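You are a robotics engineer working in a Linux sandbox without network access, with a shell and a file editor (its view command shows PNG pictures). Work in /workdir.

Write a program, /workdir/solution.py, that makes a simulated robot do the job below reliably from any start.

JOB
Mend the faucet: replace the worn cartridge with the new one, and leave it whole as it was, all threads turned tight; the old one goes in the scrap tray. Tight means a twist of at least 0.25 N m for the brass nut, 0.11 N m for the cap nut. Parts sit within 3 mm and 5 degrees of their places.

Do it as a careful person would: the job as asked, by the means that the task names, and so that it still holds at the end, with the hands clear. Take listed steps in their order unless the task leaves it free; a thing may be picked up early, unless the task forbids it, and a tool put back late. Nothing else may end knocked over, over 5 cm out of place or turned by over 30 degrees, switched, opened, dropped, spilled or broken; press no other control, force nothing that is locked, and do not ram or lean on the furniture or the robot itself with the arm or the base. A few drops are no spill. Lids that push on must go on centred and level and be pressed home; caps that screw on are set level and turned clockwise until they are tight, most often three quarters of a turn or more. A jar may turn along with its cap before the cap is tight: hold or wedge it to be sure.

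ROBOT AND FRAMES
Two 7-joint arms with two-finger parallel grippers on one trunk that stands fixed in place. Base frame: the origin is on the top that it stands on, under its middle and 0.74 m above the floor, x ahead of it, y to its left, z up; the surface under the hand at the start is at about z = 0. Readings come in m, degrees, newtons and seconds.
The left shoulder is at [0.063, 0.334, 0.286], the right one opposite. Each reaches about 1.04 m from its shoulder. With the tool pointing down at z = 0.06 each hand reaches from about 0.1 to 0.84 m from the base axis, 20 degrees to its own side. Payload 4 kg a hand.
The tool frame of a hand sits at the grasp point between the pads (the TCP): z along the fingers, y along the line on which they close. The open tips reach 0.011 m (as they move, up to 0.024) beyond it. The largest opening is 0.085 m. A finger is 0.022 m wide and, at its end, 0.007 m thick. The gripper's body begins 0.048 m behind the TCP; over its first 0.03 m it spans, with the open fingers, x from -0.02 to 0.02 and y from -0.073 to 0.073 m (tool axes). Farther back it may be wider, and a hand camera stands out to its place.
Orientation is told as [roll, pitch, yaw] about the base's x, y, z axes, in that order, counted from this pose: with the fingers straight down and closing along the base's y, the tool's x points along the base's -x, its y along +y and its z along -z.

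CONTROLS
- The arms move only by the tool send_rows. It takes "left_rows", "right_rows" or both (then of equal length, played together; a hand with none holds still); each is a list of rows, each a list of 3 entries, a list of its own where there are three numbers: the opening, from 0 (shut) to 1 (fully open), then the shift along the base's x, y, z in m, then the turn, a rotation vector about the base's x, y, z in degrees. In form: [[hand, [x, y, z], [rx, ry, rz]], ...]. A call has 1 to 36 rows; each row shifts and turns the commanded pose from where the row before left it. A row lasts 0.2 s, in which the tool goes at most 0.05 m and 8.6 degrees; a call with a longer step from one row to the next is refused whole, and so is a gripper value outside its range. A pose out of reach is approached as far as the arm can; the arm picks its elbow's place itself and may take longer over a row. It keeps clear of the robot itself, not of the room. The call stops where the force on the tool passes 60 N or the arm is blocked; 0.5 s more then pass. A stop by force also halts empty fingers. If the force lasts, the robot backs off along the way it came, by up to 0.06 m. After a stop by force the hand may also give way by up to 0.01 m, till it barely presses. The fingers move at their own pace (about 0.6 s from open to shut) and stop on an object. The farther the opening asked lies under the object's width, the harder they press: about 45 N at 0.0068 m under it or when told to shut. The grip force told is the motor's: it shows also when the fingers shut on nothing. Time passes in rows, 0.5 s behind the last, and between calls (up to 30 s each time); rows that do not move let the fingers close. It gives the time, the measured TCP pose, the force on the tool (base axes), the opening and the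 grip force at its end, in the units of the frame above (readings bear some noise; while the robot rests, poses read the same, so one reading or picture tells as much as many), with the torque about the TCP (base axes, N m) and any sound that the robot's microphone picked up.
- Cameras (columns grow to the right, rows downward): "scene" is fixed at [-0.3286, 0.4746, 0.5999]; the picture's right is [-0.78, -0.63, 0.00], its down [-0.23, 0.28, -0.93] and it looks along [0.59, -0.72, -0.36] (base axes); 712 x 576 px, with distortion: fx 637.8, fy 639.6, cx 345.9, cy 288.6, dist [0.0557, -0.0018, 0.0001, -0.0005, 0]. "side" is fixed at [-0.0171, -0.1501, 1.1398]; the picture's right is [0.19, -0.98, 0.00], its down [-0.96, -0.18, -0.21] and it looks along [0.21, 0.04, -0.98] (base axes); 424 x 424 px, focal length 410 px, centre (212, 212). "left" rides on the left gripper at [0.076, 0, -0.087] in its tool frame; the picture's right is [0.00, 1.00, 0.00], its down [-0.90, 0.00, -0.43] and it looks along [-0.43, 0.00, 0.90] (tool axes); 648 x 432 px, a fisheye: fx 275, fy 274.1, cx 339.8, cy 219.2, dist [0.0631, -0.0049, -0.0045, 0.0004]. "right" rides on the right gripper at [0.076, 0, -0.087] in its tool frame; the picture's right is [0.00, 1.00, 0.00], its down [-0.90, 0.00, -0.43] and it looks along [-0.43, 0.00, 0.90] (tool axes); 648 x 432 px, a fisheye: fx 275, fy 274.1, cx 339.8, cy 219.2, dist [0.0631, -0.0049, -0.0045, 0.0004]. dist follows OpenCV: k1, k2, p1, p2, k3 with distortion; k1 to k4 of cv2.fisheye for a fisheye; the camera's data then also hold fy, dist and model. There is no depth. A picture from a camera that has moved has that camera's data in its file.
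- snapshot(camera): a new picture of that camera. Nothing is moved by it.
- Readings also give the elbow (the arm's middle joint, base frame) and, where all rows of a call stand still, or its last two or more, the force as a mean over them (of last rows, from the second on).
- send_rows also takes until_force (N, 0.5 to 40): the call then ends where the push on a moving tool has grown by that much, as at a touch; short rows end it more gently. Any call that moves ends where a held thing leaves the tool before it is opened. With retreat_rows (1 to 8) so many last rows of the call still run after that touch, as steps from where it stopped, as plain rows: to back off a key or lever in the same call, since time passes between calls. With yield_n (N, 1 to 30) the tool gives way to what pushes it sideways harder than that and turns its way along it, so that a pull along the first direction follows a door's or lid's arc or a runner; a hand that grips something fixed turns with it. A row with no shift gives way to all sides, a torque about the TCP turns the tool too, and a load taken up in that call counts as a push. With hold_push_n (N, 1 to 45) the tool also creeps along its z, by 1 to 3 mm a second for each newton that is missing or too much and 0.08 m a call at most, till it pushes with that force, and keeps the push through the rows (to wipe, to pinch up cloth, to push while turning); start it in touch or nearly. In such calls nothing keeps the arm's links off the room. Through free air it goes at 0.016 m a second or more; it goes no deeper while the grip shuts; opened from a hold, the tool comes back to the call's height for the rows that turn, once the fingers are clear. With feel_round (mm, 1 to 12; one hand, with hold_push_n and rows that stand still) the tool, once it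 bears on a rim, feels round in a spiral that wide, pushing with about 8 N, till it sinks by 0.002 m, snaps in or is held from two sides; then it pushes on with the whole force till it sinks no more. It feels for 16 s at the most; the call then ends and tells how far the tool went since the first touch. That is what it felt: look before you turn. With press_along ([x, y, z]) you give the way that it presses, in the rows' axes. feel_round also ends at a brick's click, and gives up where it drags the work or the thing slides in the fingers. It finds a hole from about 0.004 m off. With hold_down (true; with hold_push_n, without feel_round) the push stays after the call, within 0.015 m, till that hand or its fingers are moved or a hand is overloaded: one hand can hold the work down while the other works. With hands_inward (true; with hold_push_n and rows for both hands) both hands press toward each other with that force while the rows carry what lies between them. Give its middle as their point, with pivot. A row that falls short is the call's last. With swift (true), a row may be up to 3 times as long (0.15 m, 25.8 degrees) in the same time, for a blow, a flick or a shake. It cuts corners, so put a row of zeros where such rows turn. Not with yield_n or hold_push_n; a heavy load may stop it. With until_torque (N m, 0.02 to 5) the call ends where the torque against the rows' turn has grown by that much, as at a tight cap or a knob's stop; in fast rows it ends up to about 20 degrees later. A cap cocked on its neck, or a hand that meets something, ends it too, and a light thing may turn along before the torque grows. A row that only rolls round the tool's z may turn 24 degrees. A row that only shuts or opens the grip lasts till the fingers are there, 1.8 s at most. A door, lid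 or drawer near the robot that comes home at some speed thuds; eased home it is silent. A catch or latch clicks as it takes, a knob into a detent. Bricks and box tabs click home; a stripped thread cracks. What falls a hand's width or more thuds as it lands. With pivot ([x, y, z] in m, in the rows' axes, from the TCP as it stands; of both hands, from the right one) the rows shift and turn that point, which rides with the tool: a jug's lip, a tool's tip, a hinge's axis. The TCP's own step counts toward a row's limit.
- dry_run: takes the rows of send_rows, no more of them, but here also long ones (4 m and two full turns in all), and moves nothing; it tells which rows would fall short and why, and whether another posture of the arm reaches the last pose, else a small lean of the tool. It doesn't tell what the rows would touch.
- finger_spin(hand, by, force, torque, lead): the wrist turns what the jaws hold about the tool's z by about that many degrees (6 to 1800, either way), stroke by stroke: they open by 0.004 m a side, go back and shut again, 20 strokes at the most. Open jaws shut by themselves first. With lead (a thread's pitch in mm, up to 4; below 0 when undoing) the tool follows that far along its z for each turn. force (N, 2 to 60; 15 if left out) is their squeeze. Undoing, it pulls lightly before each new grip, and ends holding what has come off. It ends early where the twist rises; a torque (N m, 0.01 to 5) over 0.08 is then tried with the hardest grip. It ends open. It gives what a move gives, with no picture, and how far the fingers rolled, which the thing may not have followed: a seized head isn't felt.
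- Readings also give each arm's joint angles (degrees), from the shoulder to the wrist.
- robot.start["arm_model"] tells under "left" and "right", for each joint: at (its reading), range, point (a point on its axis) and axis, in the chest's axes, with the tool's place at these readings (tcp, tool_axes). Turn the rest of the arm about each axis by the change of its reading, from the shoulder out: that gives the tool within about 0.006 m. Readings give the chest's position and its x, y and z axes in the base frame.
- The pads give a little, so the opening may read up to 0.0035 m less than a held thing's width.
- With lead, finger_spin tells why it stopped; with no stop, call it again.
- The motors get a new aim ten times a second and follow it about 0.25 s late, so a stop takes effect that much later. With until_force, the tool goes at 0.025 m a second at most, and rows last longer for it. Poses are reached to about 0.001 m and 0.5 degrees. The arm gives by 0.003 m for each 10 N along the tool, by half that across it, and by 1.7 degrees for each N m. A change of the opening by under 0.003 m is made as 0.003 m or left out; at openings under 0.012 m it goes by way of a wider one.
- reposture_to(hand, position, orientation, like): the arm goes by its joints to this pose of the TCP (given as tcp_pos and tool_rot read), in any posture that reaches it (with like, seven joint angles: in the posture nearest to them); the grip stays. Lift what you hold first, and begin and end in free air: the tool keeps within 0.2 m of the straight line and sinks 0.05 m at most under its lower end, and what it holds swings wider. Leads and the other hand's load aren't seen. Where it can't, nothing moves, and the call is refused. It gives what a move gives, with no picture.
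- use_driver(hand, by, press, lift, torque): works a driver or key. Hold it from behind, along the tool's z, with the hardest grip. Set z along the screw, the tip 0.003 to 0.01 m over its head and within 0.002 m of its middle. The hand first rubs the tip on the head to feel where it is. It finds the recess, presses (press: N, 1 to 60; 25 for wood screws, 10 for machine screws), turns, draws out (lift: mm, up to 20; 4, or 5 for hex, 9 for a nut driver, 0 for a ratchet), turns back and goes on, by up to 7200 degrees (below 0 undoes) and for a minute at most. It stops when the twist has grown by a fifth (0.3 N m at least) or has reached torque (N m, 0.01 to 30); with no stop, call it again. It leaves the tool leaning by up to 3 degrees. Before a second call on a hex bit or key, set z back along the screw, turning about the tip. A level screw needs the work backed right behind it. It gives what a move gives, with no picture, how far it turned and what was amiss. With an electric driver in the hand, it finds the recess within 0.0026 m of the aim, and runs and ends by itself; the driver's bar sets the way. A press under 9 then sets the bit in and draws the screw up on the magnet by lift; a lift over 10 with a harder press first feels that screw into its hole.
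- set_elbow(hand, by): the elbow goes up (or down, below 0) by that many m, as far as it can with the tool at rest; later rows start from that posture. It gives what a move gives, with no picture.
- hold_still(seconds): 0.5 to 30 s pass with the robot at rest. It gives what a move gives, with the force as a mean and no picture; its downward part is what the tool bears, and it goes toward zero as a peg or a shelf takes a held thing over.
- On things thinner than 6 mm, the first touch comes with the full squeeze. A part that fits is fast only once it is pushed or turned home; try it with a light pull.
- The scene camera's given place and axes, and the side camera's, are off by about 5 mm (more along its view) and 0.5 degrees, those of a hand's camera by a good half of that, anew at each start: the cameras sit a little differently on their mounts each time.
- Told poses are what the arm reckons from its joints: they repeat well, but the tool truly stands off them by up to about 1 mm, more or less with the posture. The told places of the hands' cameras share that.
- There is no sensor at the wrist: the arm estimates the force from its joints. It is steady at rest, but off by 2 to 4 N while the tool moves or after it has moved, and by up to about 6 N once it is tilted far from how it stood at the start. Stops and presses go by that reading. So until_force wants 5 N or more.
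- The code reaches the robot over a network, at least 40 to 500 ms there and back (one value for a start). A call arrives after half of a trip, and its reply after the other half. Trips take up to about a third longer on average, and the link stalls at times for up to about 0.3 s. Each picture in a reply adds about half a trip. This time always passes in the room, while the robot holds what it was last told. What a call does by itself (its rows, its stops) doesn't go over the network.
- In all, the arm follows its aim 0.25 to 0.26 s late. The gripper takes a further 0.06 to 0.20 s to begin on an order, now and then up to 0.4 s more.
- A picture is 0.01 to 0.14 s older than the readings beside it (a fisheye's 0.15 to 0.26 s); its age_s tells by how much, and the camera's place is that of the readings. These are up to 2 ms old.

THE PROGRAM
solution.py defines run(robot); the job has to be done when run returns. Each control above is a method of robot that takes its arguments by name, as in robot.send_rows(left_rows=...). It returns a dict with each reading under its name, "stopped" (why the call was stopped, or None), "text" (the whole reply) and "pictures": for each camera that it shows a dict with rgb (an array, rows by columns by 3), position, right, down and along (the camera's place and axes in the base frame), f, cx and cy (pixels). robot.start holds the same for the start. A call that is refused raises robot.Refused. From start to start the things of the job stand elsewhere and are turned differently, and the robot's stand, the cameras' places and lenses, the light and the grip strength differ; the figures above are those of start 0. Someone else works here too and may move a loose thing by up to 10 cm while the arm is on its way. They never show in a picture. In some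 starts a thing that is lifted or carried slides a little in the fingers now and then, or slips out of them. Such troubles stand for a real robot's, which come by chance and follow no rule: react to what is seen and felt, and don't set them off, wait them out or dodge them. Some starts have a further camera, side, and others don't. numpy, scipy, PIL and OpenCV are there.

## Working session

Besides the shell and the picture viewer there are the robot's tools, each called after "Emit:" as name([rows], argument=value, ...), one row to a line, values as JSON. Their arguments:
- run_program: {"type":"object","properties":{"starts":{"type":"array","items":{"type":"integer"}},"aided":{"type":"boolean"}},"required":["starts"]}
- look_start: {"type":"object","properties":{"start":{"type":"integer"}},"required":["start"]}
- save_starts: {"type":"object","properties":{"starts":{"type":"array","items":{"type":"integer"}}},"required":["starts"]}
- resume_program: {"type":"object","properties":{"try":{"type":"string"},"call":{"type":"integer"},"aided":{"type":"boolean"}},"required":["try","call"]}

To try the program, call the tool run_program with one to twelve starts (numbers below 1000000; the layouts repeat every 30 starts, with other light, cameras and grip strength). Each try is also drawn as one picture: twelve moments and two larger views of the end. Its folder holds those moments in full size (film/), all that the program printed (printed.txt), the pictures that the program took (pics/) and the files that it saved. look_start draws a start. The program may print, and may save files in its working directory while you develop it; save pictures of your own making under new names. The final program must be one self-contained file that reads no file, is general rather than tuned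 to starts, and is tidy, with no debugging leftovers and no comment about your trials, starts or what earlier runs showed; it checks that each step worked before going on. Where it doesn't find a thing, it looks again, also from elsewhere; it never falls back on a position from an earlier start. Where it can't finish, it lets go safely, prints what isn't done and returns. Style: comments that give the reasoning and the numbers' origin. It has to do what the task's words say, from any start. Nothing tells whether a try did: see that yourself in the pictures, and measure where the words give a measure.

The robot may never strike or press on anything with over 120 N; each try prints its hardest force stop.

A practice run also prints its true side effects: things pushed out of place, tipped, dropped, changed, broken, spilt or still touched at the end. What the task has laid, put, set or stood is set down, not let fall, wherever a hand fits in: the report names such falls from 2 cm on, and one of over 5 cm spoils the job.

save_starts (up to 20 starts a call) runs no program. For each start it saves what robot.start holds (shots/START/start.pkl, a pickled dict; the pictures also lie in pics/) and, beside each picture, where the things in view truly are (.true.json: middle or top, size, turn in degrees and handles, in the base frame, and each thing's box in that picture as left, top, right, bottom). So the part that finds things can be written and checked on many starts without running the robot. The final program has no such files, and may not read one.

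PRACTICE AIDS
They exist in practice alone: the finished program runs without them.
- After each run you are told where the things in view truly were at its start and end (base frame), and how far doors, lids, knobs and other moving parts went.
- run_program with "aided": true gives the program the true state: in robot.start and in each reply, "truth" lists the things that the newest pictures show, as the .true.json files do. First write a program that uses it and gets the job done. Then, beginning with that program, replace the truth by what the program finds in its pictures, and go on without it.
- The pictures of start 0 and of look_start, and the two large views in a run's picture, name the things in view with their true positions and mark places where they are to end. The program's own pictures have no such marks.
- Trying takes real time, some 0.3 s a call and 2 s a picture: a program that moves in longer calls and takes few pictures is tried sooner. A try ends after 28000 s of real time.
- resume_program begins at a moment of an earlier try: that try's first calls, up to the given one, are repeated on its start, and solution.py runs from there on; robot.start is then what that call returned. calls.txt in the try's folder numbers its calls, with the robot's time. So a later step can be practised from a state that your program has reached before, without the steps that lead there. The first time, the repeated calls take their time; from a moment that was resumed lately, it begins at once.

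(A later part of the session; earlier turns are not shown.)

```bash
cd /workdir; cat src/20_sight.py src/30_parts.py
```

```text
# ---------------------------------------------------------------------------
# Pictures from a hand's camera
# ---------------------------------------------------------------------------

def grid(half, cell):
    """Points on a level rectangle round the origin, rows along y."""
    x, y = np.meshgrid(*[np.arange(-round(h / cell), round(h / cell) + 1) * cell for h in half])
    return np.stack([x, y, np.zeros_like(x)], -1)


def circle(radius, count):
    angles = np.linspace(0, 2 * np.pi, count, endpoint=False)
    return radius * np.c_[np.cos(angles), np.sin(angles), np.zeros(count)]


def moved(pose, change):
    """The pose shifted along and turned about its own axes."""
    return pose @ frame(change[:3], turned(change[3:]))


def sampled(image, pixels):
    """The image between its pixels; 0 outside."""
    return ndimage.map_coordinates(image, [pixels[..., 1], pixels[..., 0]], order=1)


def told_place(picture):
    axes = Rotation.from_matrix(np.c_[picture["right"], picture["down"], picture["along"]])
    return frame(picture["position"], axes.as_matrix())


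class View:
    """One picture, with the tool's pose and the gap between the fingers as they were."""

    def __init__(self, picture, tool, gap, mount):
        self.lens, self.tool, self.gap = picture, tool, gap
        self.mount = mount  # the camera's pose in the tool's frame; all its views share it
        self.rgb = picture["rgb"].astype(np.float32)
        # On a root scale an edge between two blacks counts as much as one between two greys.
        self.tones = np.sqrt(cv2.GaussianBlur(self.rgb, (0, 0), 0.6) + 8)

    @property
    def camera(self):
        return self.tool @ self.mount

    def remounted(self, change):
        view = copy.copy(self)
        view.mount = moved(self.mount, change)
        return view

    def project(self, points):
        camera, lens = self.camera, self.lens
        x, y, z = np.moveaxis((points - camera[:3, 3]) @ camera[:3, :3], -1, 0)
        out = np.hypot(x, y) + 1e-12
        angle = np.minimum(np.arctan2(out, z), 1.5)
        scale = angle * np.polyval([*lens["dist"][::-1], 1], angle ** 2) / out
        return np.stack([lens["cx"] + lens["f"] * scale * x, lens["cy"] + lens["fy"] * scale * y], -1)

    def shows(self, points):
        """Whether points lie in the picture and aren't behind the gripper."""
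        pixels = self.project(points)
        shown = ((pixels > 4) & (pixels < np.subtract(self.rgb.shape[1::-1], 5))).all(-1)
        shown &= np.hypot(pixels[..., 0] - self.lens["cx"], pixels[..., 1] - self.lens["cy"]) < 1.16 * self.lens["f"]
        to_tool = np.linalg.inv(self.tool)
        eye = placed(to_tool, self.camera[:3, 3])
        rays = placed(to_tool, points) - eye
        rays[..., 1] = np.abs(rays[..., 1]) + 1e-9  # the gripper's halves mirror each other
        eye[1] = 0.0
        pad, tip = self.gap / 2, tip_reach(self.gap)
        for box in (([-0.012, pad - 0.0005, -0.05], [0.012, pad + 0.017, tip + 0.001]),  # finger
                    ([-0.021, pad - 0.002, -0.09], [0.021, pad + 0.042, tip - 0.042]),  # its links
                    ([-0.04, 0.0, -0.12], [0.035, 0.07, -0.063])):  # body
            low, high = ((np.array(corner) - eye) / rays for corner in box)
            shown &= np.minimum(low, high).max(-1) > np.minimum(np.maximum(low, high).min(-1), 1)
        return shown

    def colours(self, pixels, image=None):
        image = self.rgb if image is None else image
        return np.stack([sampled(image[..., k], pixels) for k in range(3)], -1)

    def lie_of_edges(self):
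        """Per pixel: the direction across the edge there, as a doubled angle, short where the edge is faint."""
        down, right = np.gradient(self.tones, axis=(0, 1))
        slope = right + 1j * down
        lie, power = (ndimage.gaussian_filter(a.sum(-1), 1.0) for a in (slope ** 2, np.abs(slope) ** 2))
        return lie / (power + 0.2 ** 2)

    def roughness(self):
        """Per pixel: by what share the brightness changes to the next."""
        return np.hypot(*np.gradient(cv2.GaussianBlur(np.log(self.rgb.mean(-1) + 10), (0, 0), 1.2)))

    def tints(self):
        """Per pixel: the logarithm of its colour against the bench's, which takes out light and colour cast."""
        below = (grid((0.25, 0.25), 0.01) + self.tool[:3, 3] * [1, 1, 0]).reshape(-1, 3)
        pixels = self.project(below[self.shows(below)])
        plain = sampled(self.roughness, pixels) < 0.02
        bench = np.median(self.colours(pixels[plain]) if plain.any() else self.rgb.reshape(-1, 3), 0)
        return np.log((cv2.GaussianBlur(self.rgb, (0, 0), 1.2) + 10) / (bench + 10))

    def bare(self):
        """Per pixel: 1 on wide, plain stretches of the bench's colour, in light or shade."""
        brightness = self.tints.mean(-1)
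        plain = (np.ptp(self.tints, axis=-1) < 0.09) & (np.abs(brightness + 0.1) < 0.45) & (self.roughness < 0.022)
        disc = cv2.getStructuringElement(cv2.MORPH_ELLIPSE, (7, 7))
        stretches, _ = ndimage.label(cv2.erode(plain.astype(np.uint8), disc))
        wide = (np.bincount(stretches.ravel()) > 2500)[stretches] & (stretches > 0)
        return cv2.dilate(wide.astype(np.float32), disc)

    def tinted(self, tint, points):
        """Whether the picture has that tint at the points."""
        return tint(*np.moveaxis(self.colours(self.project(points), self.tints), -1, 0)) & self.shows(points)

    def edge_fit(self, points, ways):
        """For each point: 1 if a clear edge runs through it along its way, -1 if one runs across."""
        here = self.project(points)
        along = (self.project(points + 1e-4 * ways) - here) @ [1, 1j]
        pixels = np.clip(np.round(here), 0, np.subtract(self.rgb.shape[1::-1], 1)).astype(int)
        return -(self.lie_of_edges[pixels[..., 1], pixels[..., 0]] * along.conj() / along).real

    def edge_offsets(self, pixels, normals, reach):
        """For each pixel: how far along its normal the likeliest edge lies, and how clear it is (0 to 1)."""
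        steps = np.arange(-reach - 1, reach + 1.01, 0.5)
        across = pixels[:, None] + steps[:, None] * normals[:, None]
        along = normals[:, None, ::-1] * [1, -1]
        profile = np.mean([self.colours(across + k * along, self.tones) for k in (-1, 0, 1)], 0)
        slope = np.linalg.norm(profile[:, 2:] - profile[:, :-2], axis=-1)
        before, here, after, steps = slope[:, :-2], slope[:, 1:-1], slope[:, 2:], steps[2:-2]
        clear = here ** 2 / (here ** 2 + 0.3 ** 2) * ((here >= before) & (here > after))  # grain stays under 0.2
        best = np.argmax(clear * here ** 0.3 * np.exp(-(steps / reach) ** 2), 1)
        before, here, after, clear = (a[np.arange(len(best)), best] for a in (before, here, after, clear))
        return steps[best] + 0.25 * (after - before) / np.maximum(2 * here - before - after, 1e-6), clear


class Eye:
    """A hand's camera."""

    def __init__(self, arm):
        self.arm = arm
        self.mount = np.linalg.inv(arm.pose) @ told_place(arm.robot.start["pictures"][arm.side])
        self.offsets = [self.mount[:3, 3].copy()]

    def look(self):
        picture = self.arm.robot.snapshot(camera=self.arm.side)["pictures"][self.arm.side]
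        # The camera's told place is a second reading of the tool's, so their mean is steadier than either.
        tool = self.arm.pose
        self.offsets.append(placed(np.linalg.inv(tool), picture["position"]))
        tool = tool @ frame((self.offsets[-1] - np.mean(self.offsets, 0)) / 2)
        return View(picture, tool, self.arm.read("opening"), self.mount)


class Shape:
    """The edges that a thing shows, in its own frame.

    drums: (radius, bottom, top) of the upright cylinders that it is made of,
    rings: (radius, height) of the circles that show on it, or (radius, height, x, y),
    lines: (one end, the other end) of its straight edges.
    """

    def __init__(self, drums=(), rings=(), lines=(), flanks=False):
        self.drums, self.rings, self.lines, self.flanks = drums, rings, lines, flanks

    def edges(self, view, pose):
        """Points on the edges that the view shows, and the edges' directions there."""
        eye = placed(np.linalg.inv(pose), view.camera[:3, 3])
        points, ways, lines = [], [], list(self.lines)
        for radius, z, x, y in ((*ring, 0, 0)[:4] for ring in self.rings):
            spokes = circle(1, int(16 + 2500 * radius))
            points.append(radius * spokes + [x, y, z])
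            ways.append(np.cross(UP, spokes))
        for radius, bottom, top in self.drums if self.flanks else ():
            graze = np.degrees(np.arccos(min(radius / np.hypot(*eye[:2]), 1)))
            for side in (-1, 1):
                foot = turned((bearing(eye) + side * graze) * UP)[:, 0] * radius
                lines.append((foot + bottom * UP, foot + top * UP))
        for start, end in np.array(lines, float):
            length = np.linalg.norm(end - start)
            points.append(np.linspace(start, end, int(3 + 400 * length))[1:-1])
            ways.append(np.tile((end - start) / length, (len(points[-1]), 1)))
        points, ways = np.vstack(points), np.vstack(ways)
        rays = points[:, None] + np.linspace(0.01, 0.8, 80)[:, None] * (eye - points)[:, None]
        shown = np.ones(len(points), bool)
        for radius, bottom, top in self.drums:
            shown &= ~((np.hypot(rays[..., 0], rays[..., 1]) < radius - 0.0001)
                       & (rays[..., 2] > bottom) & (rays[..., 2] < top)).any(1)
        shown &= view.shows(placed(pose, points))
        return points[shown], ways[shown]


def matches(view, shape, pose, shifts):
    """How well the shape's edges fit the picture (1 at best) for each of the shifts of its pose."""
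    points, ways = shape.edges(view, pose)
    points, ways = placed(pose, points), ways @ pose[:3, :3].T
    chosen = range(0, len(points), 1 + len(points) // 80)
    return sum((view.edge_fit(points[k] + shifts, ways[k]) for k in chosen), np.zeros(len(shifts))) / max(len(chosen), 20)


def sought(view, shape, pose, within, cell):
    """The pose shifted, level, to where the shape's edges fit best, and how well they fit there."""
    shifts = grid((within, within), cell).reshape(-1, 3)
    fits = matches(view, shape, pose, shifts)
    return shifted(pose, shifts[fits.argmax()]), fits.max()


def align(scene, spread, reaches):
    """Fits numbers so that the edges of known shapes lie on those in the pictures.

    scene(numbers) lists (view, shape, pose); the numbers are expected within
    spread of 0. Edges are sought within each of the reaches (pixels) in turn.
    Returns the numbers and, for each entry of the scene, the share of its edges that was found.
    """
    spread = np.array(spread, float)
    scaled = np.zeros(len(spread))
    for reach in reaches:
        entries = scene(scaled * spread)
        edges = [shape.edges(view, pose) for view, shape, pose in entries]

        def pixels(numbers, slide=0.0):
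            return np.vstack([view.project(placed(pose, points + slide * ways))
                              for (view, _, pose), (points, ways) in zip(scene(numbers * spread), edges)])

        here = pixels(scaled)
        normals = (pixels(scaled, 1e-4) - here)[:, ::-1] * [1, -1]
        normals /= np.linalg.norm(normals, axis=1, keepdims=True)
        cuts = np.cumsum([len(points) for points, _ in edges])[:-1]
        offsets, clear = np.hstack([view.edge_offsets(p, n, reach) for (view, _, _), p, n
                                    in zip(entries, np.split(here, cuts), np.split(normals, cuts))])
        slopes = np.stack([((pixels(scaled + 1e-3 * unit) - here) * normals).sum(1) / 1e-3
                           for unit in np.eye(len(spread))], 1)
        step = np.zeros(len(spread))
        for leeway in reach * np.array([1, 0.6, 0.4, 0.3, 0.25, 0.25]):
            weights = clear / (1 + ((offsets - slopes @ step) / leeway) ** 2) ** 2
            weighed = slopes.T * weights
            step = np.linalg.solve(weighed @ slopes + np.eye(len(spread)), weighed @ offsets - scaled)
        scaled = scaled + step
    found = clear * (np.abs(offsets - slopes @ step) < 0.8)
    return scaled * spread, [part.sum() / max(len(part), 10) for part in np.split(found, cuts)]


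# ---------------------------------------------------------------------------
# The faucet and its parts
#
# Sizes were measured with the fingers and the hand's camera. A part's frame
# has its origin in the middle of its foot and z up its axis; the faucet's lies
# on the bench under that axis, with x along spout and handle.
# ---------------------------------------------------------------------------

def black(red, green, blue):
    return np.maximum(red, np.maximum(green, blue)) < -0.35


def yellow(red, green, blue):
    return (green - blue > 0.3) & (red - green < 0.45) & (red > -0.3)


def bright_blue(red, green, blue):
    return (blue - red > 0.55) & (blue > -0.55)


def bright_red(red, green, blue):
    return (red - green > 0.65) & (green - blue < 0.3)


def colourless(red, green, blue):
    return ~(yellow(red, green, blue) | bright_blue(red, green, blue) | bright_red(red, green, blue))


@dataclass(eq=False)
class Part:
    name: str
    width: float  # where the fingers take it
    height: float
    pinch: float  # the height of the grip's middle above its foot
    low: float  # the fingertips stay this far above its foot
    seat: float  # the height of its foot in the whole faucet
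    rest: float  # how far above its seat it rests before it is turned or pressed home
    snag: float  # the highest that its foot is when it can catch on something on the way down
    shape: Shape
    balls: list  # (x, y, z, radius) of balls that stand for its bulk
    tint: object  # its colour, ...
    face: tuple  # ... and a ring (radius, height) that shows it
    pitch: float = 0.0  # of its thread
    tight: float = 0.0  # the twist that its thread needs
    press_gap: float = 0.0  # the gap at which the fingertips press it home

    def grasp(self, yaw, tilt=0.0):
        """The tool's pose in the part's frame; a tilted finger's corner keeps as high as a straight one's end."""
        rotation = tool_pose(0, yaw, tilt)[:3, :3]
        tilt = np.radians(tilt)
        beyond = (self.pinch - self.low - 0.011 * abs(np.sin(tilt))) / np.cos(tilt)
        return frame(self.pinch * UP - rotation[:, 2] * (tip_reach(self.width) - beyond), rotation)


CARTRIDGE = [(0.0172, 0, 0.044), (0.0126, 0.044, 0.062), (0.0049, 0.062, 0.088), (0.0034, 0.088, 0.099)]
CARTRIDGE_RINGS = [(0.0172, 0), (0.017, 0.0442), (0.0127, 0.0442), (0.0126, 0.062)]
CARTRIDGE_BALLS = [(0, 0, 0.012, 0.018), (0, 0, 0.035, 0.018), (0, 0, 0.055, 0.013), (0, 0, 0.075, 0.007),
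                   (0, 0, 0.093, 0.007)]
HUB = Shape([(0.0195, 0, 0.026)], [(0.0196, 0.0261), (0.0056, 0.026)])
HANDLE = [([0.024, y, 0.0225], [0.094, y, 0.0225]) for y in (-0.0076, 0.0076)]
HANDLE += [([0.095, -0.007, 0.0225], [0.095, 0.007, 0.0225])]

CAP = Part("cap nut", 0.027, 0.015, pinch=0.008, low=0.002, seat=0.189, rest=0.0045, snag=0.2,
           shape=Shape([(0.0105, 0, 0.0147), (0.0125, 0, 0.0118)], [(0.0106, 0.0148), (0.0127, 0.0119), (0.0132, 0)]),
           balls=[(0, 0, 0.005, 0.014)], tint=black, face=(0.007, 0.015), pitch=0.001, tight=0.11)
LEVER = Part("lever", 0.040, 0.026, pinch=0.013, low=0.003, seat=0.163, rest=0.0015, snag=0.2,
             shape=Shape(HUB.drums, HUB.rings + [(0.02, 0)], HANDLE),
             balls=[(0, 0, 0.01, 0.021)] + [(x, 0, 0.017, 0.01) for x in (0.033, 0.051, 0.069, 0.087)],
             tint=colourless, face=(0.013, 0.026), press_gap=0.018)
DOME = Part("dome", 0.055, 0.032, pinch=0.012, low=0.004, seat=0.129, rest=0.0013, snag=0.162,
            shape=Shape([(0.027, 0, 0.018)], [(0.0274, 0), (0.0133, 0.0322)]),
            balls=[(0, 0, 0.008, 0.028)], tint=colourless, face=(0.019, 0.03), press_gap=0.028)
NUT = Part("brass nut", 0.047, 0.018, pinch=0.009, low=0.002, seat=0.130, rest=0.0043, snag=0.162,
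           shape=Shape([(0.0235, 0, 0.0178)], [(0.0236, 0.0178), (0.0131, 0.018), (0.0237, 0)]),
           balls=[(0, 0, 0.003, 0.024)], tint=yellow, face=(0.018, 0.018), pitch=0.0015, tight=0.25)
WORN = Part("worn cartridge", 0.025, 0.1, pinch=0.056, low=0.048, seat=0.098, rest=0.0, snag=0.142,
            shape=Shape(CARTRIDGE, CARTRIDGE_RINGS, flanks=True),
            balls=CARTRIDGE_BALLS, tint=colourless, face=(0.014, 0.02))
NEW = Part("new cartridge", 0.025, 0.1, pinch=0.056, low=0.048, seat=0.098, rest=0.0, snag=0.142,
           shape=Shape(CARTRIDGE, CARTRIDGE_RINGS + [(0.0171, 0.0068)], flanks=True),
           balls=CARTRIDGE_BALLS, tint=bright_blue, face=(0.014, 0.02))

THREAD = 1080  # both nuts have three turns from first bite to seat

# The faucet stands on a slab of 0.22 by 0.14 m with a dark screw in each corner.
SLAB_TOP = 0.03
SCREWS = np.array([[x, y, SLAB_TOP] for x in (-0.055, 0.135) for y in (-0.055, 0.055)])
SLAB = Shape([(0.028, SLAB_TOP, 0.16), (0.021, 0.16, 0.204)], [(0.004, z, x, y) for x, y, z in SCREWS])
# The cap's foot merges with its own image in the chrome, and the cap hides the lever's hole.
SEATED_CAP = Shape(CAP.shape.drums, CAP.shape.rings[:2])
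CAPPED_HUB = Shape([(0.0135, 0.026, 0.041)], [(0.0195, 0.026)])

TRAY_HALF, TRAY_RIM, TRAY_FLOOR = (0.065, 0.055), 0.032, 0.004

# A lever is nearly in balance on its hub; it also lies tipped forward, on the end of its handle.
TIPPED = frame([0.02, 0, 0], turned([0, 11, 0])) @ frame([-0.02, 0, 0])
```

```bash
cd /workdir; cat src/35_find.py src/40_bench.py; cat dev/tail.py dev/build.sh
```

```text
# ---------------------------------------------------------------------------
# Finding things
# ---------------------------------------------------------------------------

def bench_points(cell, z=0.0):
    """All that the arm can reach of the bench, and a little more."""
    return grid((0.45, 0.66), cell) + [0.35, -0.1, z]


def peak(scores, points):
    """The highest score and its point."""
    return scores.max(), points.reshape(-1, 3)[scores.argmax()]


def find_faucet(views):
    """The faucet's likeliest frame, to about 5 mm, and a score: 0.15 or more for the faucet, half that for anything else.

    It is where four dark dots lie like the slab's screws, with bare bench all
    round them and something black at the height of the cap.
    """
    cell = 0.002
    points = grid((0.3, 0.5), cell) + [0.32, -0.05, 0]

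    def at(image, offset):
        return cv2.warpAffine(image, np.float32([[1, 0, -offset[0] / cell], [0, 1, -offset[1] / cell]]),
                              image.shape[::-1])

    dots, cap, bare = (np.zeros(points.shape[:2], np.float32) for _ in range(3))
    for view in views:
        level = points + SLAB_TOP * UP
        grey = cv2.GaussianBlur(sampled(view.rgb.mean(-1), view.project(level)) + 5, (0, 0), 0.8)
        around = np.sort([at(grey, offset) for offset in circle(0.009, 12)], 0)[1]
        darker = np.clip(1 - grey / (around + 1), 0, 0.4) * view.shows(level)
        dots += ndimage.gaussian_filter(ndimage.maximum_filter(darker, 4), 1) / len(views)
        dark = ndimage.minimum_filter(view.tinted(black, points + 0.2 * UP), 5)
        cap += ndimage.maximum_filter(dark, 7) / len(views)
        bare = np.maximum(bare, sampled(view.bare, view.project(points)) * view.shows(points))
    margin = [[0.04 + 0.15 * x, 0.11 * y, 0] for x in (-1, 0, 1) for y in (-1, 0, 1) if x or y]
    found = []
    for yaw in range(0, 360, 2):
        turn = turned(yaw * UP)
        screws = np.mean([np.sqrt(at(dots, turn @ screw)) for screw in SCREWS], 0) ** 2
        free = np.mean([at(bare, turn @ spot) for spot in margin], 0)
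        found.append((*peak(screws * np.sqrt(cap) * free * (1 - bare), points), turn))
    score, position, turn = max(found, key=lambda entry: entry[0])
    return frame(position, turn), score


def calibrate(views, faucet):
    """Sets the views' camera mount right and returns the faucet's exact frame, or None.

    The views go round the faucet. A wrong mount makes screws and cap wander
    with the hand; with the right one they stand still.
    """
    mount, marks = views[0].mount, []
    for view in views:
        slab, _ = sought(view, SLAB, faucet, 0.016, 0.001)
        cap, _ = sought(view, SEATED_CAP, shifted(faucet, CAP.seat * UP), 0.016, 0.0007)
        marks.append(view.project(np.vstack([placed(slab, SCREWS), placed(cap, CAP.height * UP)])))
    spread = np.array([0.003, 0.003, 0.005, 0.5, 0.5, 0.5, 0.01, 0.01, 3])

    def slab_frame(numbers):
        return moved(faucet, [numbers[6], numbers[7], 0, 0, 0, numbers[8]])

    def misses(numbers):
        points = placed(slab_frame(numbers), np.vstack([SCREWS, (CAP.seat + CAP.height) * UP]))
        pixels = [view.remounted(numbers[:6]).project(points) for view in views]
        return np.r_[np.subtract(pixels, marks).ravel(), numbers / spread]

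    numbers = least_squares(misses, np.zeros(9), x_scale=spread, loss="cauchy", f_scale=1.5).x
    mount[:], faucet = moved(mount, numbers[:6]), slab_frame(numbers)

    # The arm's idea of upright is a little off, so the top gets a place of its own: that is where the work is.
    def top_frame(numbers):
        return slab_frame(numbers) @ frame([numbers[9], numbers[10], 0])

    def scene(numbers):
        top = top_frame(numbers)
        return [(view.remounted(numbers[:6]), shape, pose) for view in views for shape, pose in (
            (SLAB, slab_frame(numbers)), (SEATED_CAP, shifted(top, CAP.seat * UP)),
            (CAPPED_HUB, shifted(top, LEVER.seat * UP)))]

    numbers, shares = align(scene, [*spread, 0.001, 0.001], (3, 2, 1.5, 1.5))
    mount[:] = moved(mount, numbers[:6])
    return top_frame(numbers) if np.reshape(shares, (-1, 3)).mean(0).min() > 0.3 else None


def find_tray(views):
    """The frame of the red rectangle of the tray's size, or None."""
    cell = 0.004
    points = bench_points(cell, TRAY_RIM)
    red = np.sum([view.tinted(bright_red, points) for view in views], 0)
    shown = np.sum([view.shows(points) for view in views], 0)
    share = (red / np.maximum(shown, min(len(views), 2))).astype(np.float32)
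    found = []
    for yaw in range(0, 180, 6):
        outside = (np.abs(grid((0.11, 0.11), cell) @ turned(yaw * UP))[..., :2] - TRAY_HALF).max(-1)
        pattern = ((outside < 0) - 0.5 * ((outside > 0.008) & (outside < 0.03))) / (outside < 0).sum()
        found.append((*peak(cv2.filter2D(share, -1, pattern), points), turned(yaw * UP)))
    score, position, turn = max(found, key=lambda entry: entry[0])
    return at_height(frame(position, turn), 0) if score > 0.3 else None


def find_blue(views):
    """Roughly where the new cartridge's blue body stands, or None."""
    points = bench_points(0.004, 0.025)
    blue = np.sum([view.tinted(bright_blue, points) for view in views], 0) / len(views)
    score, position = peak(ndimage.gaussian_filter(blue, 2), points)
    return at_height(frame(position), 0) if score > 0.15 else None


def settled(view, part, pose):
    """Refines a rough pose of a part that rests on something level; also gives the share of its edges found."""
    def posed(numbers):
        return shifted(spun(pose, numbers[2], pose[:3, 3]), [numbers[0], numbers[1], 0])

    numbers, (share,) = align(lambda n: [(view, part.shape, posed(n))], (0.003, 0.003, 3), (3, 2, 1.5))
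    return posed(numbers), share


def find_standing(view, part, near, within, is_free):
    """The likeliest pose of a part that stands on the level of a point, within that distance of it, and its share."""
    cell = 0.0045 * np.linalg.norm(view.camera[:3, 3] - near)  # a little over a pixel
    shifts = grid((within, within), cell).reshape(-1, 3)
    shifts = shifts[is_free(near + shifts) & view.shows(near + shifts + part.face[1] * UP)]
    face = near + circle(part.face[0], 8) + part.face[1] * UP
    shifts = shifts[sampled(view.bare, view.project(face.mean(0) + shifts)) < 0.5]
    shifts = shifts[view.tinted(part.tint, shifts[:, None] + face).mean(1) > 0.3]
    fits = matches(view, HUB if part is LEVER else part.shape, frame(near), shifts)
    found = [(None, 0.0)]
    for _ in range(3):
        if len(shifts):
            shift = shifts[fits.argmax()]
            apart = np.linalg.norm(shifts - shift, axis=1) > 0.006
            shifts, fits = shifts[apart], fits[apart]
            pose = frame(near + shift)
            found += [settled(view, part, lie) for lie in (lever_lies(view, pose) if part is LEVER else [pose])]
    return max(found, key=lambda entry: entry[1])


def find_on_faucet(view, part, faucet):
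    """The likeliest pose of a part on the faucet's axis, home or caught higher up, and its share."""
    home = shifted(faucet, part.seat * UP)
    rises = np.arange(0, part.snag - part.seat, 0.001)[:, None] * UP
    pose = shifted(home, rises[matches(view, HUB if part is LEVER else part.shape, home, rises).argmax()])
    pose, share = settled(view, part, lever_lies(view, pose)[0] if part is LEVER else pose)
    return pose, share * (level_distance(pose, home) < 0.003)


def lever_lies(view, hub):
    """The likeliest poses, level and tipped, of a lever whose hub's top shows where it would at that pose."""
    top = placed(hub, LEVER.height * UP)
    sight = top - view.camera[:3, 3]
    sides = np.vstack([np.linspace(start, end, 25) for start, end in HANDLE[:2]])

    def lying(lie, yaw):
        pose = frame(hub[:3, 3], turned(yaw * UP)) @ lie
        miss = top - placed(pose, LEVER.height * UP)
        return shifted(pose, miss - sight * miss[2] / sight[2])

    return [max((lying(lie, yaw) for yaw in np.arange(0, 360, 1.5)),
                key=lambda pose: view.edge_fit(placed(pose, sides), pose[:3, 0]).mean())
            for lie in (np.eye(4), TIPPED)]


def find_in_hand(view, part, held):
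    """The part's likeliest pose in the tool's frame, and its share; held is where it was thought to be.

    The pads centre it and keep it square to them, but it can slide and turn between them.
    """
    pinch = placed(held, part.pinch * UP)

    def posed(numbers):
        slide, drop, swing, spin = numbers
        swung = frame([pinch[0] + slide, 0, pinch[2] + drop], turned([0, swing, 0])) @ frame(-pinch)
        return swung @ held @ frame(rotation=turned(spin * UP))

    found = []
    for drop, swing in ((0, 0), (0.003, 0), (-0.003, 0), (0.006, 0), (0, 5), (0, -5)):
        start = np.array([0, drop, swing, 0])
        numbers, (share,) = align(lambda n: [(view, part.shape, view.tool @ posed(start + n))],
                                  (0.001, 0.003, 4, 3), (6, 4, 2.5, 1.5, 1.5))
        found.append((share - 0.03 * bool(drop or swing), posed(start + numbers)))
    share, pose = max(found, key=lambda entry: entry[0])
    return pose, share


# ---------------------------------------------------------------------------
# Room on the bench
# ---------------------------------------------------------------------------

def hand_balls(gap):
    """(x, y, z, radius) of balls that stand for the gripper, its camera and the wrist, in the tool's frame."""
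    tip = tip_reach(gap)
    half = [(0, gap / 2 + 0.002, tip - 0.009, 0.011), (0, gap / 2 + 0.01, tip - 0.035, 0.017),
            (0, gap / 5 + 0.036, -0.045, 0.022), (0.055, 0.03, -0.155, 0.022)]
    middle = [(0, 0, -0.085, 0.042), (0, 0, -0.13, 0.046), (0, 0, -0.19, 0.05), (0, 0, -0.25, 0.05),
              (0.083, 0, -0.102, 0.026), (0.055, 0, -0.11, 0.02), (-0.035, 0, -0.115, 0.025)]
    return np.vstack([half, np.multiply(half, [1, -1, 1, 1]), middle])


def carried(pose, balls):
    balls = np.asarray(balls, float)
    return np.c_[placed(pose, balls[:, :3]), balls[:, 3]]


def block(pose, top, radius=0.0, half=(0.0, 0.0)):
    """Something that stands on the bench: a rectangle round a level pose, with a rounded margin, up to top."""
    return (*pose[:2, 3], *pose[:2, 0], *half, radius, top)


def distances(blocks, points):
    """From each of the blocks to each of the points."""
    x, y, cos, sin, half_x, half_y, radius, top = np.reshape(blocks, (-1, 8)).T[:, :, None]
    x, y = points[:, 0] - x, points[:, 1] - y
    beside = np.hypot(np.maximum(np.abs(x * cos + y * sin) - half_x, 0),
                      np.maximum(np.abs(y * cos - x * sin) - half_y, 0))
    return np.hypot(np.maximum(beside - radius, 0), np.maximum(points[:, 2] - top, 0))


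# The pole between the arms and its foot.
MAST = block(frame([-0.01, 0, 0]), 2.0, 0.045, (0.055, 0))


class Bench:
    """Where the job's things are, and where there is room between them.

    Whatever was never seen to be bare bench and is none of the job's things is
    taken to be as tall as the tallest thing there, the leaflet.
    """

    CELL, TALL, MARGIN = 0.005, 0.27, 0.025

    def __init__(self, faucet, obstacles):
        self.faucet, self.tray = faucet, None
        self.places = {part: self.home(part) for part in (CAP, LEVER, DOME, NUT, WORN)}
        self.obstacles = obstacles
        self.cells = bench_points(self.CELL)
        self.shown, self.bare = np.zeros((2, *self.cells.shape[:2]))
        self.known = np.zeros(self.cells.shape[:2], bool)
        self.to_strange = np.zeros(self.cells.shape[:2])

    def home(self, part):
        return shifted(self.faucet, part.seat * UP)

    def on_faucet(self, pose):
        return level_distance(pose, self.faucet) < 0.01

    def on_slab(self, points):
        return (np.abs(placed(np.linalg.inv(self.faucet), points)[..., :2] - [0.04, 0]) < (0.11, 0.07)).all(-1)

    def in_tray(self, points, margin=0.0):
        return (np.abs(placed(np.linalg.inv(self.tray), points)[..., :2]) < np.subtract(TRAY_HALF, margin)).all(-1)

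    def blocks(self, without=None, at_faucet=False):
        """The known things but for one part; the faucet itself is left out for work on it."""
        blocks = [MAST, *self.obstacles]
        if not at_faucet:
            blocks += [block(self.faucet @ frame([0.04, 0, 0]), SLAB_TOP, half=(0.11, 0.07)),
                       block(self.faucet, 0.142, 0.029),
                       block(self.faucet @ frame([0.075, 0, 0]), 0.13, 0.014, (0.075, 0))]  # the spout
        if self.tray is not None:
            x, y = TRAY_HALF
            for side in (-1, 1):
                blocks += [block(self.tray @ frame([side * x, 0, 0]), TRAY_RIM, half=(0, y)),
                           block(self.tray @ frame([0, side * y, 0]), TRAY_RIM, half=(x, 0))]
        for part, place in self.places.items():
            if part is not without and not (at_faucet and self.on_faucet(place)):
                blocks += [block(frame(ball[:3]), ball[2] + ball[3], ball[3]) for ball in carried(place, part.balls)]
        return blocks

    def note(self, *views):
        """Takes in what the views show of the bare bench."""
        for view in views:
            shown = view.shows(self.cells)
            self.shown += shown
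            self.bare += shown & (sampled(view.bare, view.project(self.cells)) > 0.5)
        cells = self.cells.reshape(-1, 3)
        known = distances(self.blocks(), cells).min(0) < self.MARGIN  # with their shadows
        if self.tray is not None:
            known |= self.in_tray(cells)
        self.known |= known.reshape(self.known.shape)
        strange = (self.bare < np.maximum(2, 0.2 * self.shown)) & ~self.known
        strange = ndimage.binary_opening(strange, np.ones((4, 4)))  # specks under 2 cm are stains and shadows
        self.to_strange = self.CELL * (ndimage.distance_transform_edt(~strange)
                                       - ndimage.distance_transform_edt(strange))

    def from_strange(self, points):
        """How far the points are from anything strange; below 0 within it."""
        beside = sampled(self.to_strange, (points[:, :2] - self.cells[0, 0, :2]) / self.CELL)
        above = points[:, 2] - self.TALL
        return np.hypot(np.maximum(beside, 0), np.maximum(above, 0)) + np.minimum(np.maximum(beside, above), 0)

    def crowding(self, blocks, hand, load=np.empty((0, 4))):
        """A cost that grows as balls come within the margin of things; 1 or more where the hand meets a known one."""
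        balls = np.vstack([hand, load])
        gaps = np.vstack([distances(blocks, balls), self.from_strange(balls).clip(0)]) - balls[:, 3]
        cost = (np.maximum(self.MARGIN - gaps.min(1), 0) ** 2).sum() / self.MARGIN
        return cost + (gaps[:-1, :len(hand)].min() < -0.004)  # the balls are a little fatter than the hand

    def free_spot(self, part, shoulder):
        """A place for a part, near the faucet and far from all else.

        It lies 0.33 to 0.55 m from the shoulder and short of the mast, where the
        hand can still come straight down on a part that has been moved by 0.1 m.
        """
        points = self.cells[::2, ::2].reshape(-1, 3)
        x, y, _ = (points - shoulder).T
        points = points[(np.abs(np.hypot(x, y) - 0.44) < 0.11) & (np.abs(bearing((x, y))) < 68)]
        blocks, strange = np.array(self.blocks(part)), self.from_strange(points)
        apart = distances(blocks, points)
        from_any = np.minimum(apart.min(0), strange) * ~self.in_tray(points)
        from_tall = np.minimum(apart[blocks[:, -1] > 0.045].min(0), strange)
        way = np.linalg.norm(points - self.faucet[:3, 3], axis=1)
        return frame(peak(np.minimum(from_tall, 0.14) + 1.5 * np.minimum(from_any, 0.08) - 0.15 * way, points)[1])


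# ======== debug tail ========
import pickle, time, traceback, builtins, os
LOG=open('log.txt','w'); SHOTS=[]; TRUTH={}; NOTES=[]; DEPTH=[0]; CUR=[None]
TN={CAP:'cap nut',LEVER:'faucet lever',DOME:'trim dome',NUT:'brass nut',WORN:'worn cartridge',NEW:'new cartridge'}
def log(*a): builtins.print(' '*DEPTH[0]+' '.join(map(str,a)),file=LOG,flush=True)
def print(*a): log('PRINT',*a); NOTES.append(' '.join(map(str,a))[:110])
def mm(v): return np.round(np.asarray(v)*1000,1).tolist()
def tr(r):
    for t in r.get('truth') or []: TRUTH[t['name']]=t
def tstr(part):
    t=TRUTH.get(TN[part]); return '' if not t else 'TRUE %s yaw %s tilt %s z %s'%(t['centre'][:2],t['yaw'],t['tilt'],t['foot_top_z'])
def pstr(p): return None if p is None else '%s yaw %.1f tilt %.1f'%(mm(p[:3,3]),bearing(p[:,0]),angle_between(p[:3,2],UP))
_n=Arm._note
def _note(s,r):
    h=s.side; e=(np.array(r[h+'_tcp_pos'])-s.aim[:3,3]); tr(r)
    st=(r['stopped'] or '').replace('the force on the tool changed by as much as was asked','TOUCH').split('; the commanded')[0].replace('stopped in row ','r').replace(' (right hand)','')
    log('t',r['t'],mm(r[h+'_tcp_pos']),'e',mm(e),r[h+'_tool_rot'],'F',r[h+'_wrist_force'],'Tz',r[h+'_torque'][2],'op',r[h+'_opening'],'g',r[h+'_grasp_force'],'j',np.round(r[h+'_joint angles']).astype(int).tolist(),st,*[l for l in r['text'].splitlines() if 'heard' in l or 'short' in l])
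    return _n(s,r)
Arm._note=_note
_snap=None
_look=Eye.look
def look(s):
    v=_look(s); p=v.lens
    SHOTS.append(dict(pic=dict(p,rgb=cv2.imencode('.png',p['rgb'])[1]),tool=v.tool,gap=v.gap,mount=v.mount,truth=list(TRUTH.values()),part=CUR[0] and CUR[0].name,t=s.arm.reply['t']))
    log('SHOT',len(SHOTS)-1); return v
Eye.look=look
def wrap(owner,name,after=None):
    f=owner[name] if isinstance(owner,dict) else getattr(owner,name)
    def g(*a,**k):
        parts=[x for x in a if isinstance(x,Part)]
        if parts: CUR[0]=parts[0]
        if not after: log(name.upper(),*[p.name for p in parts])
        DEPTH[0]+=1; t0=time.time()
        try: r=f(*a,**k)
        finally: DEPTH[0]-=1
        if after: log(name,*after(r,*a),'(%.1fs)'%(time.time()-t0))
        return r
    if isinstance(owner,dict): owner[name]=g
    else: setattr(owner,name,g)
for n in 'survey search take take_off unscrew screw_on carry put_down set_on press_home remove scrap fit let_go close_on'.split(): wrap(Job,n)
wrap(Arm,'feel')
G=globals()
wrap(G,'find_faucet',lambda r,*a:(pstr(r[0]),'score %.2f'%r[1],tstr(CAP)))
wrap(G,'calibrate',lambda r,*a:(pstr(r),tstr(CAP)))
wrap(G,'find_tray',lambda r,*a:(pstr(r),[TRUTH.get('scrap tray',{}).get(k) for k in ('centre','yaw')]))
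wrap(G,'find_blue',lambda r,*a:(pstr(r),tstr(NEW)))
wrap(G,'find_on_faucet',lambda r,v,p,*a:(p.name,pstr(r[0]),'share %.2f'%r[1],tstr(p)))
wrap(G,'find_in_hand',lambda r,v,p,h:(p.name,'d',mm(placed(r[0],p.pinch*UP)-placed(h,p.pinch*UP)),np.round(turn_between(h,r[0]),1).tolist(),'share %.2f'%r[1],pstr(v.tool@r[0]),tstr(p)))
wrap(G,'find_standing',lambda r,v,p,*a:(p.name,pstr(r[0]),'share %.2f'%r[1],tstr(p) if r[0] is not None else ''))
wrap(Job,'plan',lambda r,s,p,*a:(p.name,'tilt %.0f roll %.0f'%(angle_between(r[0][:3,2],-UP),s.arm.roll_of(r[0]))))
JOBS=[]; _init=Job.__init__
def init(s,robot): _init(s,robot); JOBS.append(s)
Job.__init__=init
class Spy:
    def __init__(s,r): s._r=r
    def __getattr__(s,n): return getattr(s._r,n)
    def snapshot(s,**k):
        r=s._r.snapshot(**k); tr(r); return r
_run=run
def run(robot):
    t0=time.time(); tr(robot.start)
    try: _run(Spy(robot))
    except Exception as e: log(traceback.format_exc()); NOTES.append('CRASH '+repr(e))
    j=JOBS[0]; pickle.dump(SHOTS,open('shots.pkl','wb'))
    if j.bench: cv2.imwrite('map.png',np.clip(j.bench.to_strange*2000+60*(j.bench.to_strange>0),0,255).astype(np.uint8))
    for p in TN: log('END',p.name,tstr(p))
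    builtins.print('t=%.0f wall=%.0f'%(j.arm.reply['t'],time.time()-t0),' | '.join(NOTES))
cd /workdir; cat src/*.py $1 > solution.py; python -m py_compile solution.py && wc -l solution.py
```

```bash
cd /workdir; cat dev/stat.py; cat dev/short.sh; ls runs | tail -20; ls runs/012* | head -30
```

```text
import sys,re,glob,numpy as np
def num(s): return [float(x) for x in re.findall(r'-?\d+\.?\d*',s)]
for d in sorted(glob.glob(f'/workdir/runs/{sys.argv[1]}_start*'),key=lambda d:int(d.split('start')[1])):
    L=open(d+'/log.txt').read().splitlines(); o=[]; cur=None; mode=sys.argv[2]
    j3=max(abs(num(l.split(' j ')[1])[2]) for l in L[6:] if ' j [' in l)
    for i,l in enumerate(L):
        s=l.strip()
        if s.startswith('FIT '): cur=s[4:7]
        if mode=='see':
            if s.startswith('find_faucet'): o.append('F'+re.search(r'score (\S+)',s)[1])
            if s.startswith('calibrate') and 'TRUE' in s: n=num(s); o.append('cal%.1f,%.1f'%(n[0]-n[5]*1e3,n[1]-n[6]*1e3))
            if s.startswith('find_tray') and 'None' not in s: n=num(s); o.append('tr%.0f'%np.hypot(n[0]-n[5]*1e3,n[1]-n[6]*1e3))
            elif s.startswith('find_tray'): o.append('trNone')
            if s.startswith('find_standing') and 'None' not in s: o.append(s[14:15]+re.search(r'share 0(\S+)',s)[1][1:])
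            if s.startswith('find_in_hand'): o.append('h'+re.search(r'share 0(\S+)',s)[1][1:])
        if mode=='fit':
            if s.startswith('FIT '): o.append('| '+cur)
            if s.startswith('find_in_hand'):
                n=num(s)
                if abs(n[2])>2.2 or abs(n[4])>2.5 or abs(n[0])>1.8: o.append('SLIDE(%s %.1f %.1f %.0f)'%(s[13:16],n[0],n[2],n[4]))
            if s.startswith('FEEL'): a,b=num(L[i-1]),num(L[i+1]); o.append('feel(%.1f,%.1f,%.1f)'%tuple(np.subtract(b[1:4],a[1:4])))
            if s.startswith('find_on_faucet'): o.append('y%.1f'%(num(s)[3]-90))
            if 'snap' in s and s.startswith('t '): o.append('snap')
            if s.startswith('SEARCH') or s.startswith('PRINT') and 'mended' not in s: o.append(s)
        if mode=='tq':
            if s.startswith('SCREW_ON'):
                k=i+1; T=[]
                while L[k].startswith(l[:len(l)-len(s)]+' '): T.append(num(L[k])); k+=1
                o.append('\n   '+cur+' g%.0f '%T[-1][16]+' '.join('%.2f'%t[14] for t in T[17:]))
    print(d.split('start')[1],'j3max %d'%j3,' '.join(o))
# compact view of a log: short.sh RUN 'sed range'
f=runs/$1/log.txt; [ -f $f ] || f=runs/$1/printed.txt
sed -n "$2p" $f | sed 's/stopped in row [0-9]* ([a-z]* hand): //; s/; the commanded.*//; s/the force on the tool changed by as much as was asked/TOUCH/; s/, /,/g; s/^ *t //' | cut -c1-${3:-190}
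010_start3
010_start4
010_start6
010_start8
011_start1
011_start22
011_start4
011_start6
012_start30
012_start31
012_start34
012_start38
012_start39
012_start43
012_start44
012_start48
012_start50
012_start52
012_start53
012_start56
runs/012_start30:
calls.txt
film
film.png
log.txt
map.png
pics
printed.txt
shots.pkl
solution.py

runs/012_start31:
calls.txt
film
film.png
log.txt
map.png
pics
printed.txt
shots.pkl
solution.py

runs/012_start34:
calls.txt
film
film.png
log.txt
map.png
pics
printed.txt
```

```bash
cd /workdir; cat dev/v0.py | head -60; cat dev/sh.py | head -60
```

```text
import sys,time,glob; sys.path.insert(0,'/workdir/dev')
from sh import *
for f in sorted(glob.glob('/workdir/src/[0-3]*.py')): exec(compile(open(f).read(),f,'exec'))
np.set_printoptions(precision=2,suppress=True,linewidth=170)
RUNS=[f'010_start{n}' for n in (0,3,4,6,8,10,14,18,22,26)]
NAMES={'cap nut':CAP,'faucet lever':LEVER,'trim dome':DOME,'brass nut':NUT,'worn cartridge':WORN,'new cartridge':NEW}
def truth(s,name):
    for t in s['truth'] or []:
        if t['name']==name: return t
def true_pose(s,name):
    t=truth(s,name); c=np.array(t['centre'])
    if name=='faucet lever':
        R=turned((t['yaw']+180)*UP)@turned([0,t['tilt'],0]); return frame(c-R@[0.0375,0,0.013],R)
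    return frame([c[0],c[1],t['foot_top_z'][0]])
T0=frame([0.0763,0,-0.0871],Rotation.from_euler('xyz',[-25.5,0,90],degrees=True).as_matrix())
def mk(s,mount=T0): return View(s['pic'],shifted(s['tool'],0.5*(s['pic']['position']-(s['tool']@T0)[:3,3])),s['gap'],mount)
def crop(view,entries,size=70,sc=4,centre=None,gain=1):
    pts=[view.project(placed(pose,shape.edges(view,pose)[0])) for shape,pose in entries]
    c=np.round(np.vstack(pts).mean(0) if centre is None else centre).astype(int)
    M=np.array([[sc,0,(size-c[0])*sc],[0,sc,(size-c[1])*sc]],float)
    im=np.clip(cv2.warpAffine(view.rgb,M,(2*size*sc,2*size*sc),flags=cv2.INTER_CUBIC)*gain,0,255).astype(np.uint8)
    for P in pts:
        for p in P: cv2.circle(im,tuple(np.round((M@[*p,1])*8).astype(int)),6,(255,0,255),-1,cv2.LINE_AA,3)
    return im
# helpers to load the saved views
import pickle,cv2,numpy as np
def load(run):
    S=pickle.load(open(f'/workdir/runs/{run}/shots.pkl','rb'))
    for s in S:
        if s['pic']['rgb'].ndim!=3: s['pic']['rgb']=cv2.imdecode(s['pic']['rgb'],1)
    return S
def sheet(ims,out,nc,sc=1,labels=None):
    o=[]
    for k,im in enumerate(ims):
        if im.ndim==2: im=np.dstack([im]*3)
        im=np.ascontiguousarray(np.clip(im,0,255).astype(np.uint8)[:,:,::-1])
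        if sc!=1: im=cv2.resize(im,None,fx=sc,fy=sc,interpolation=cv2.INTER_CUBIC if sc>1 else cv2.INTER_AREA)
        if labels: cv2.putText(im,str(labels[k]),(4,14),0,0.5,(0,0,255),1)
        o.append(im)
    h=max(i.shape[0] for i in o); w=max(i.shape[1] for i in o)
    o=[cv2.copyMakeBorder(i,0,h-i.shape[0],0,w-i.shape[1],0) for i in o]
    while len(o)%nc: o.append(np.zeros_like(o[0]))
    cv2.imwrite(out,np.vstack([np.hstack(o[i:i+nc]) for i in range(0,len(o),nc)]))
```

```bash
cd /workdir; for n in 31 38 39 48 50 53 56; do echo == $n; grep -n "find_standing" runs/012_start$n/log.txt | grep -v None | awk '{ for(i=1;i<=NF;i++) if($i=="share" && $(i+1)<0.45) print }' | cut -c1-200; done; grep -n "Tz" runs/012_start30/log.txt | sed -n 30p
```

```text
== 31
358:  find_standing cap nut [295.7, 139.3, 30.0] yaw -0.0 tilt 0.0 share 0.34 TRUE [0.399, 0.02] yaw -42.0 tilt 0 z [0.0, 0.015] (0.1s)
== 38
342:  find_standing cap nut [342.7, -318.4, 30.0] yaw 0.0 tilt 0.0 share 0.32 TRUE [0.39, -0.39] yaw -59.0 tilt 0 z [0.0, 0.015] (0.1s)
== 39
341:  find_standing cap nut [312.8, -275.8, 30.0] yaw -0.0 tilt 0.0 share 0.32 TRUE [0.419, -0.378] yaw -61.0 tilt 0 z [0.0, 0.015] (0.0s)
== 48
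345:  find_standing cap nut [341.2, -120.3, 30.0] yaw -0.0 tilt 0.0 share 0.38 TRUE [0.38, -0.229] yaw -58.0 tilt 0 z [0.0, 0.015] (0.0s)
== 50
174:  find_standing worn cartridge [422.8, -130.0, 0.0] yaw -0.0 tilt 0.0 share 0.40 TRUE [0.422, -0.131] yaw -121.0 tilt 0 z [0.004, 0.104] (0.1s)
307:  find_standing lever [385.9, 138.6, 30.0] yaw -73.0 tilt 0.0 share 0.34 TRUE [0.489, 0.052] yaw -121.0 tilt 0 z [0.0, 0.026] (0.2s)
349:  find_standing cap nut [380.6, 40.0, 30.0] yaw 0.0 tilt 0.0 share 0.34 TRUE [0.279, -0.081] yaw -41.0 tilt 0 z [0.0, 0.015] (0.0s)
== 53
287:  find_standing dome [342.1, -107.2, 30.0] yaw -0.0 tilt 0.0 share 0.39 TRUE [0.46, -0.2] yaw 134.0 tilt 0 z [0.0, 0.032] (0.0s)
== 56
216:  find_standing brass nut [450.2, -196.1, 0.0] yaw 0.0 tilt 0.0 share 0.09 TRUE [0.481, -0.241] yaw -70.0 tilt 0 z [0.0, 0.018] (0.1s)
50:    t 119.9 [274.5, -199.5, 218.0] e [-0.3, 0.6, -1.9] [0.1, 0.0, -5.7] F [-1.0, 1.5, -0.7] Tz 0.18 op 0.0269 g 40.5 j [14, -1, -16, 125, 0, 55, 144] 
```

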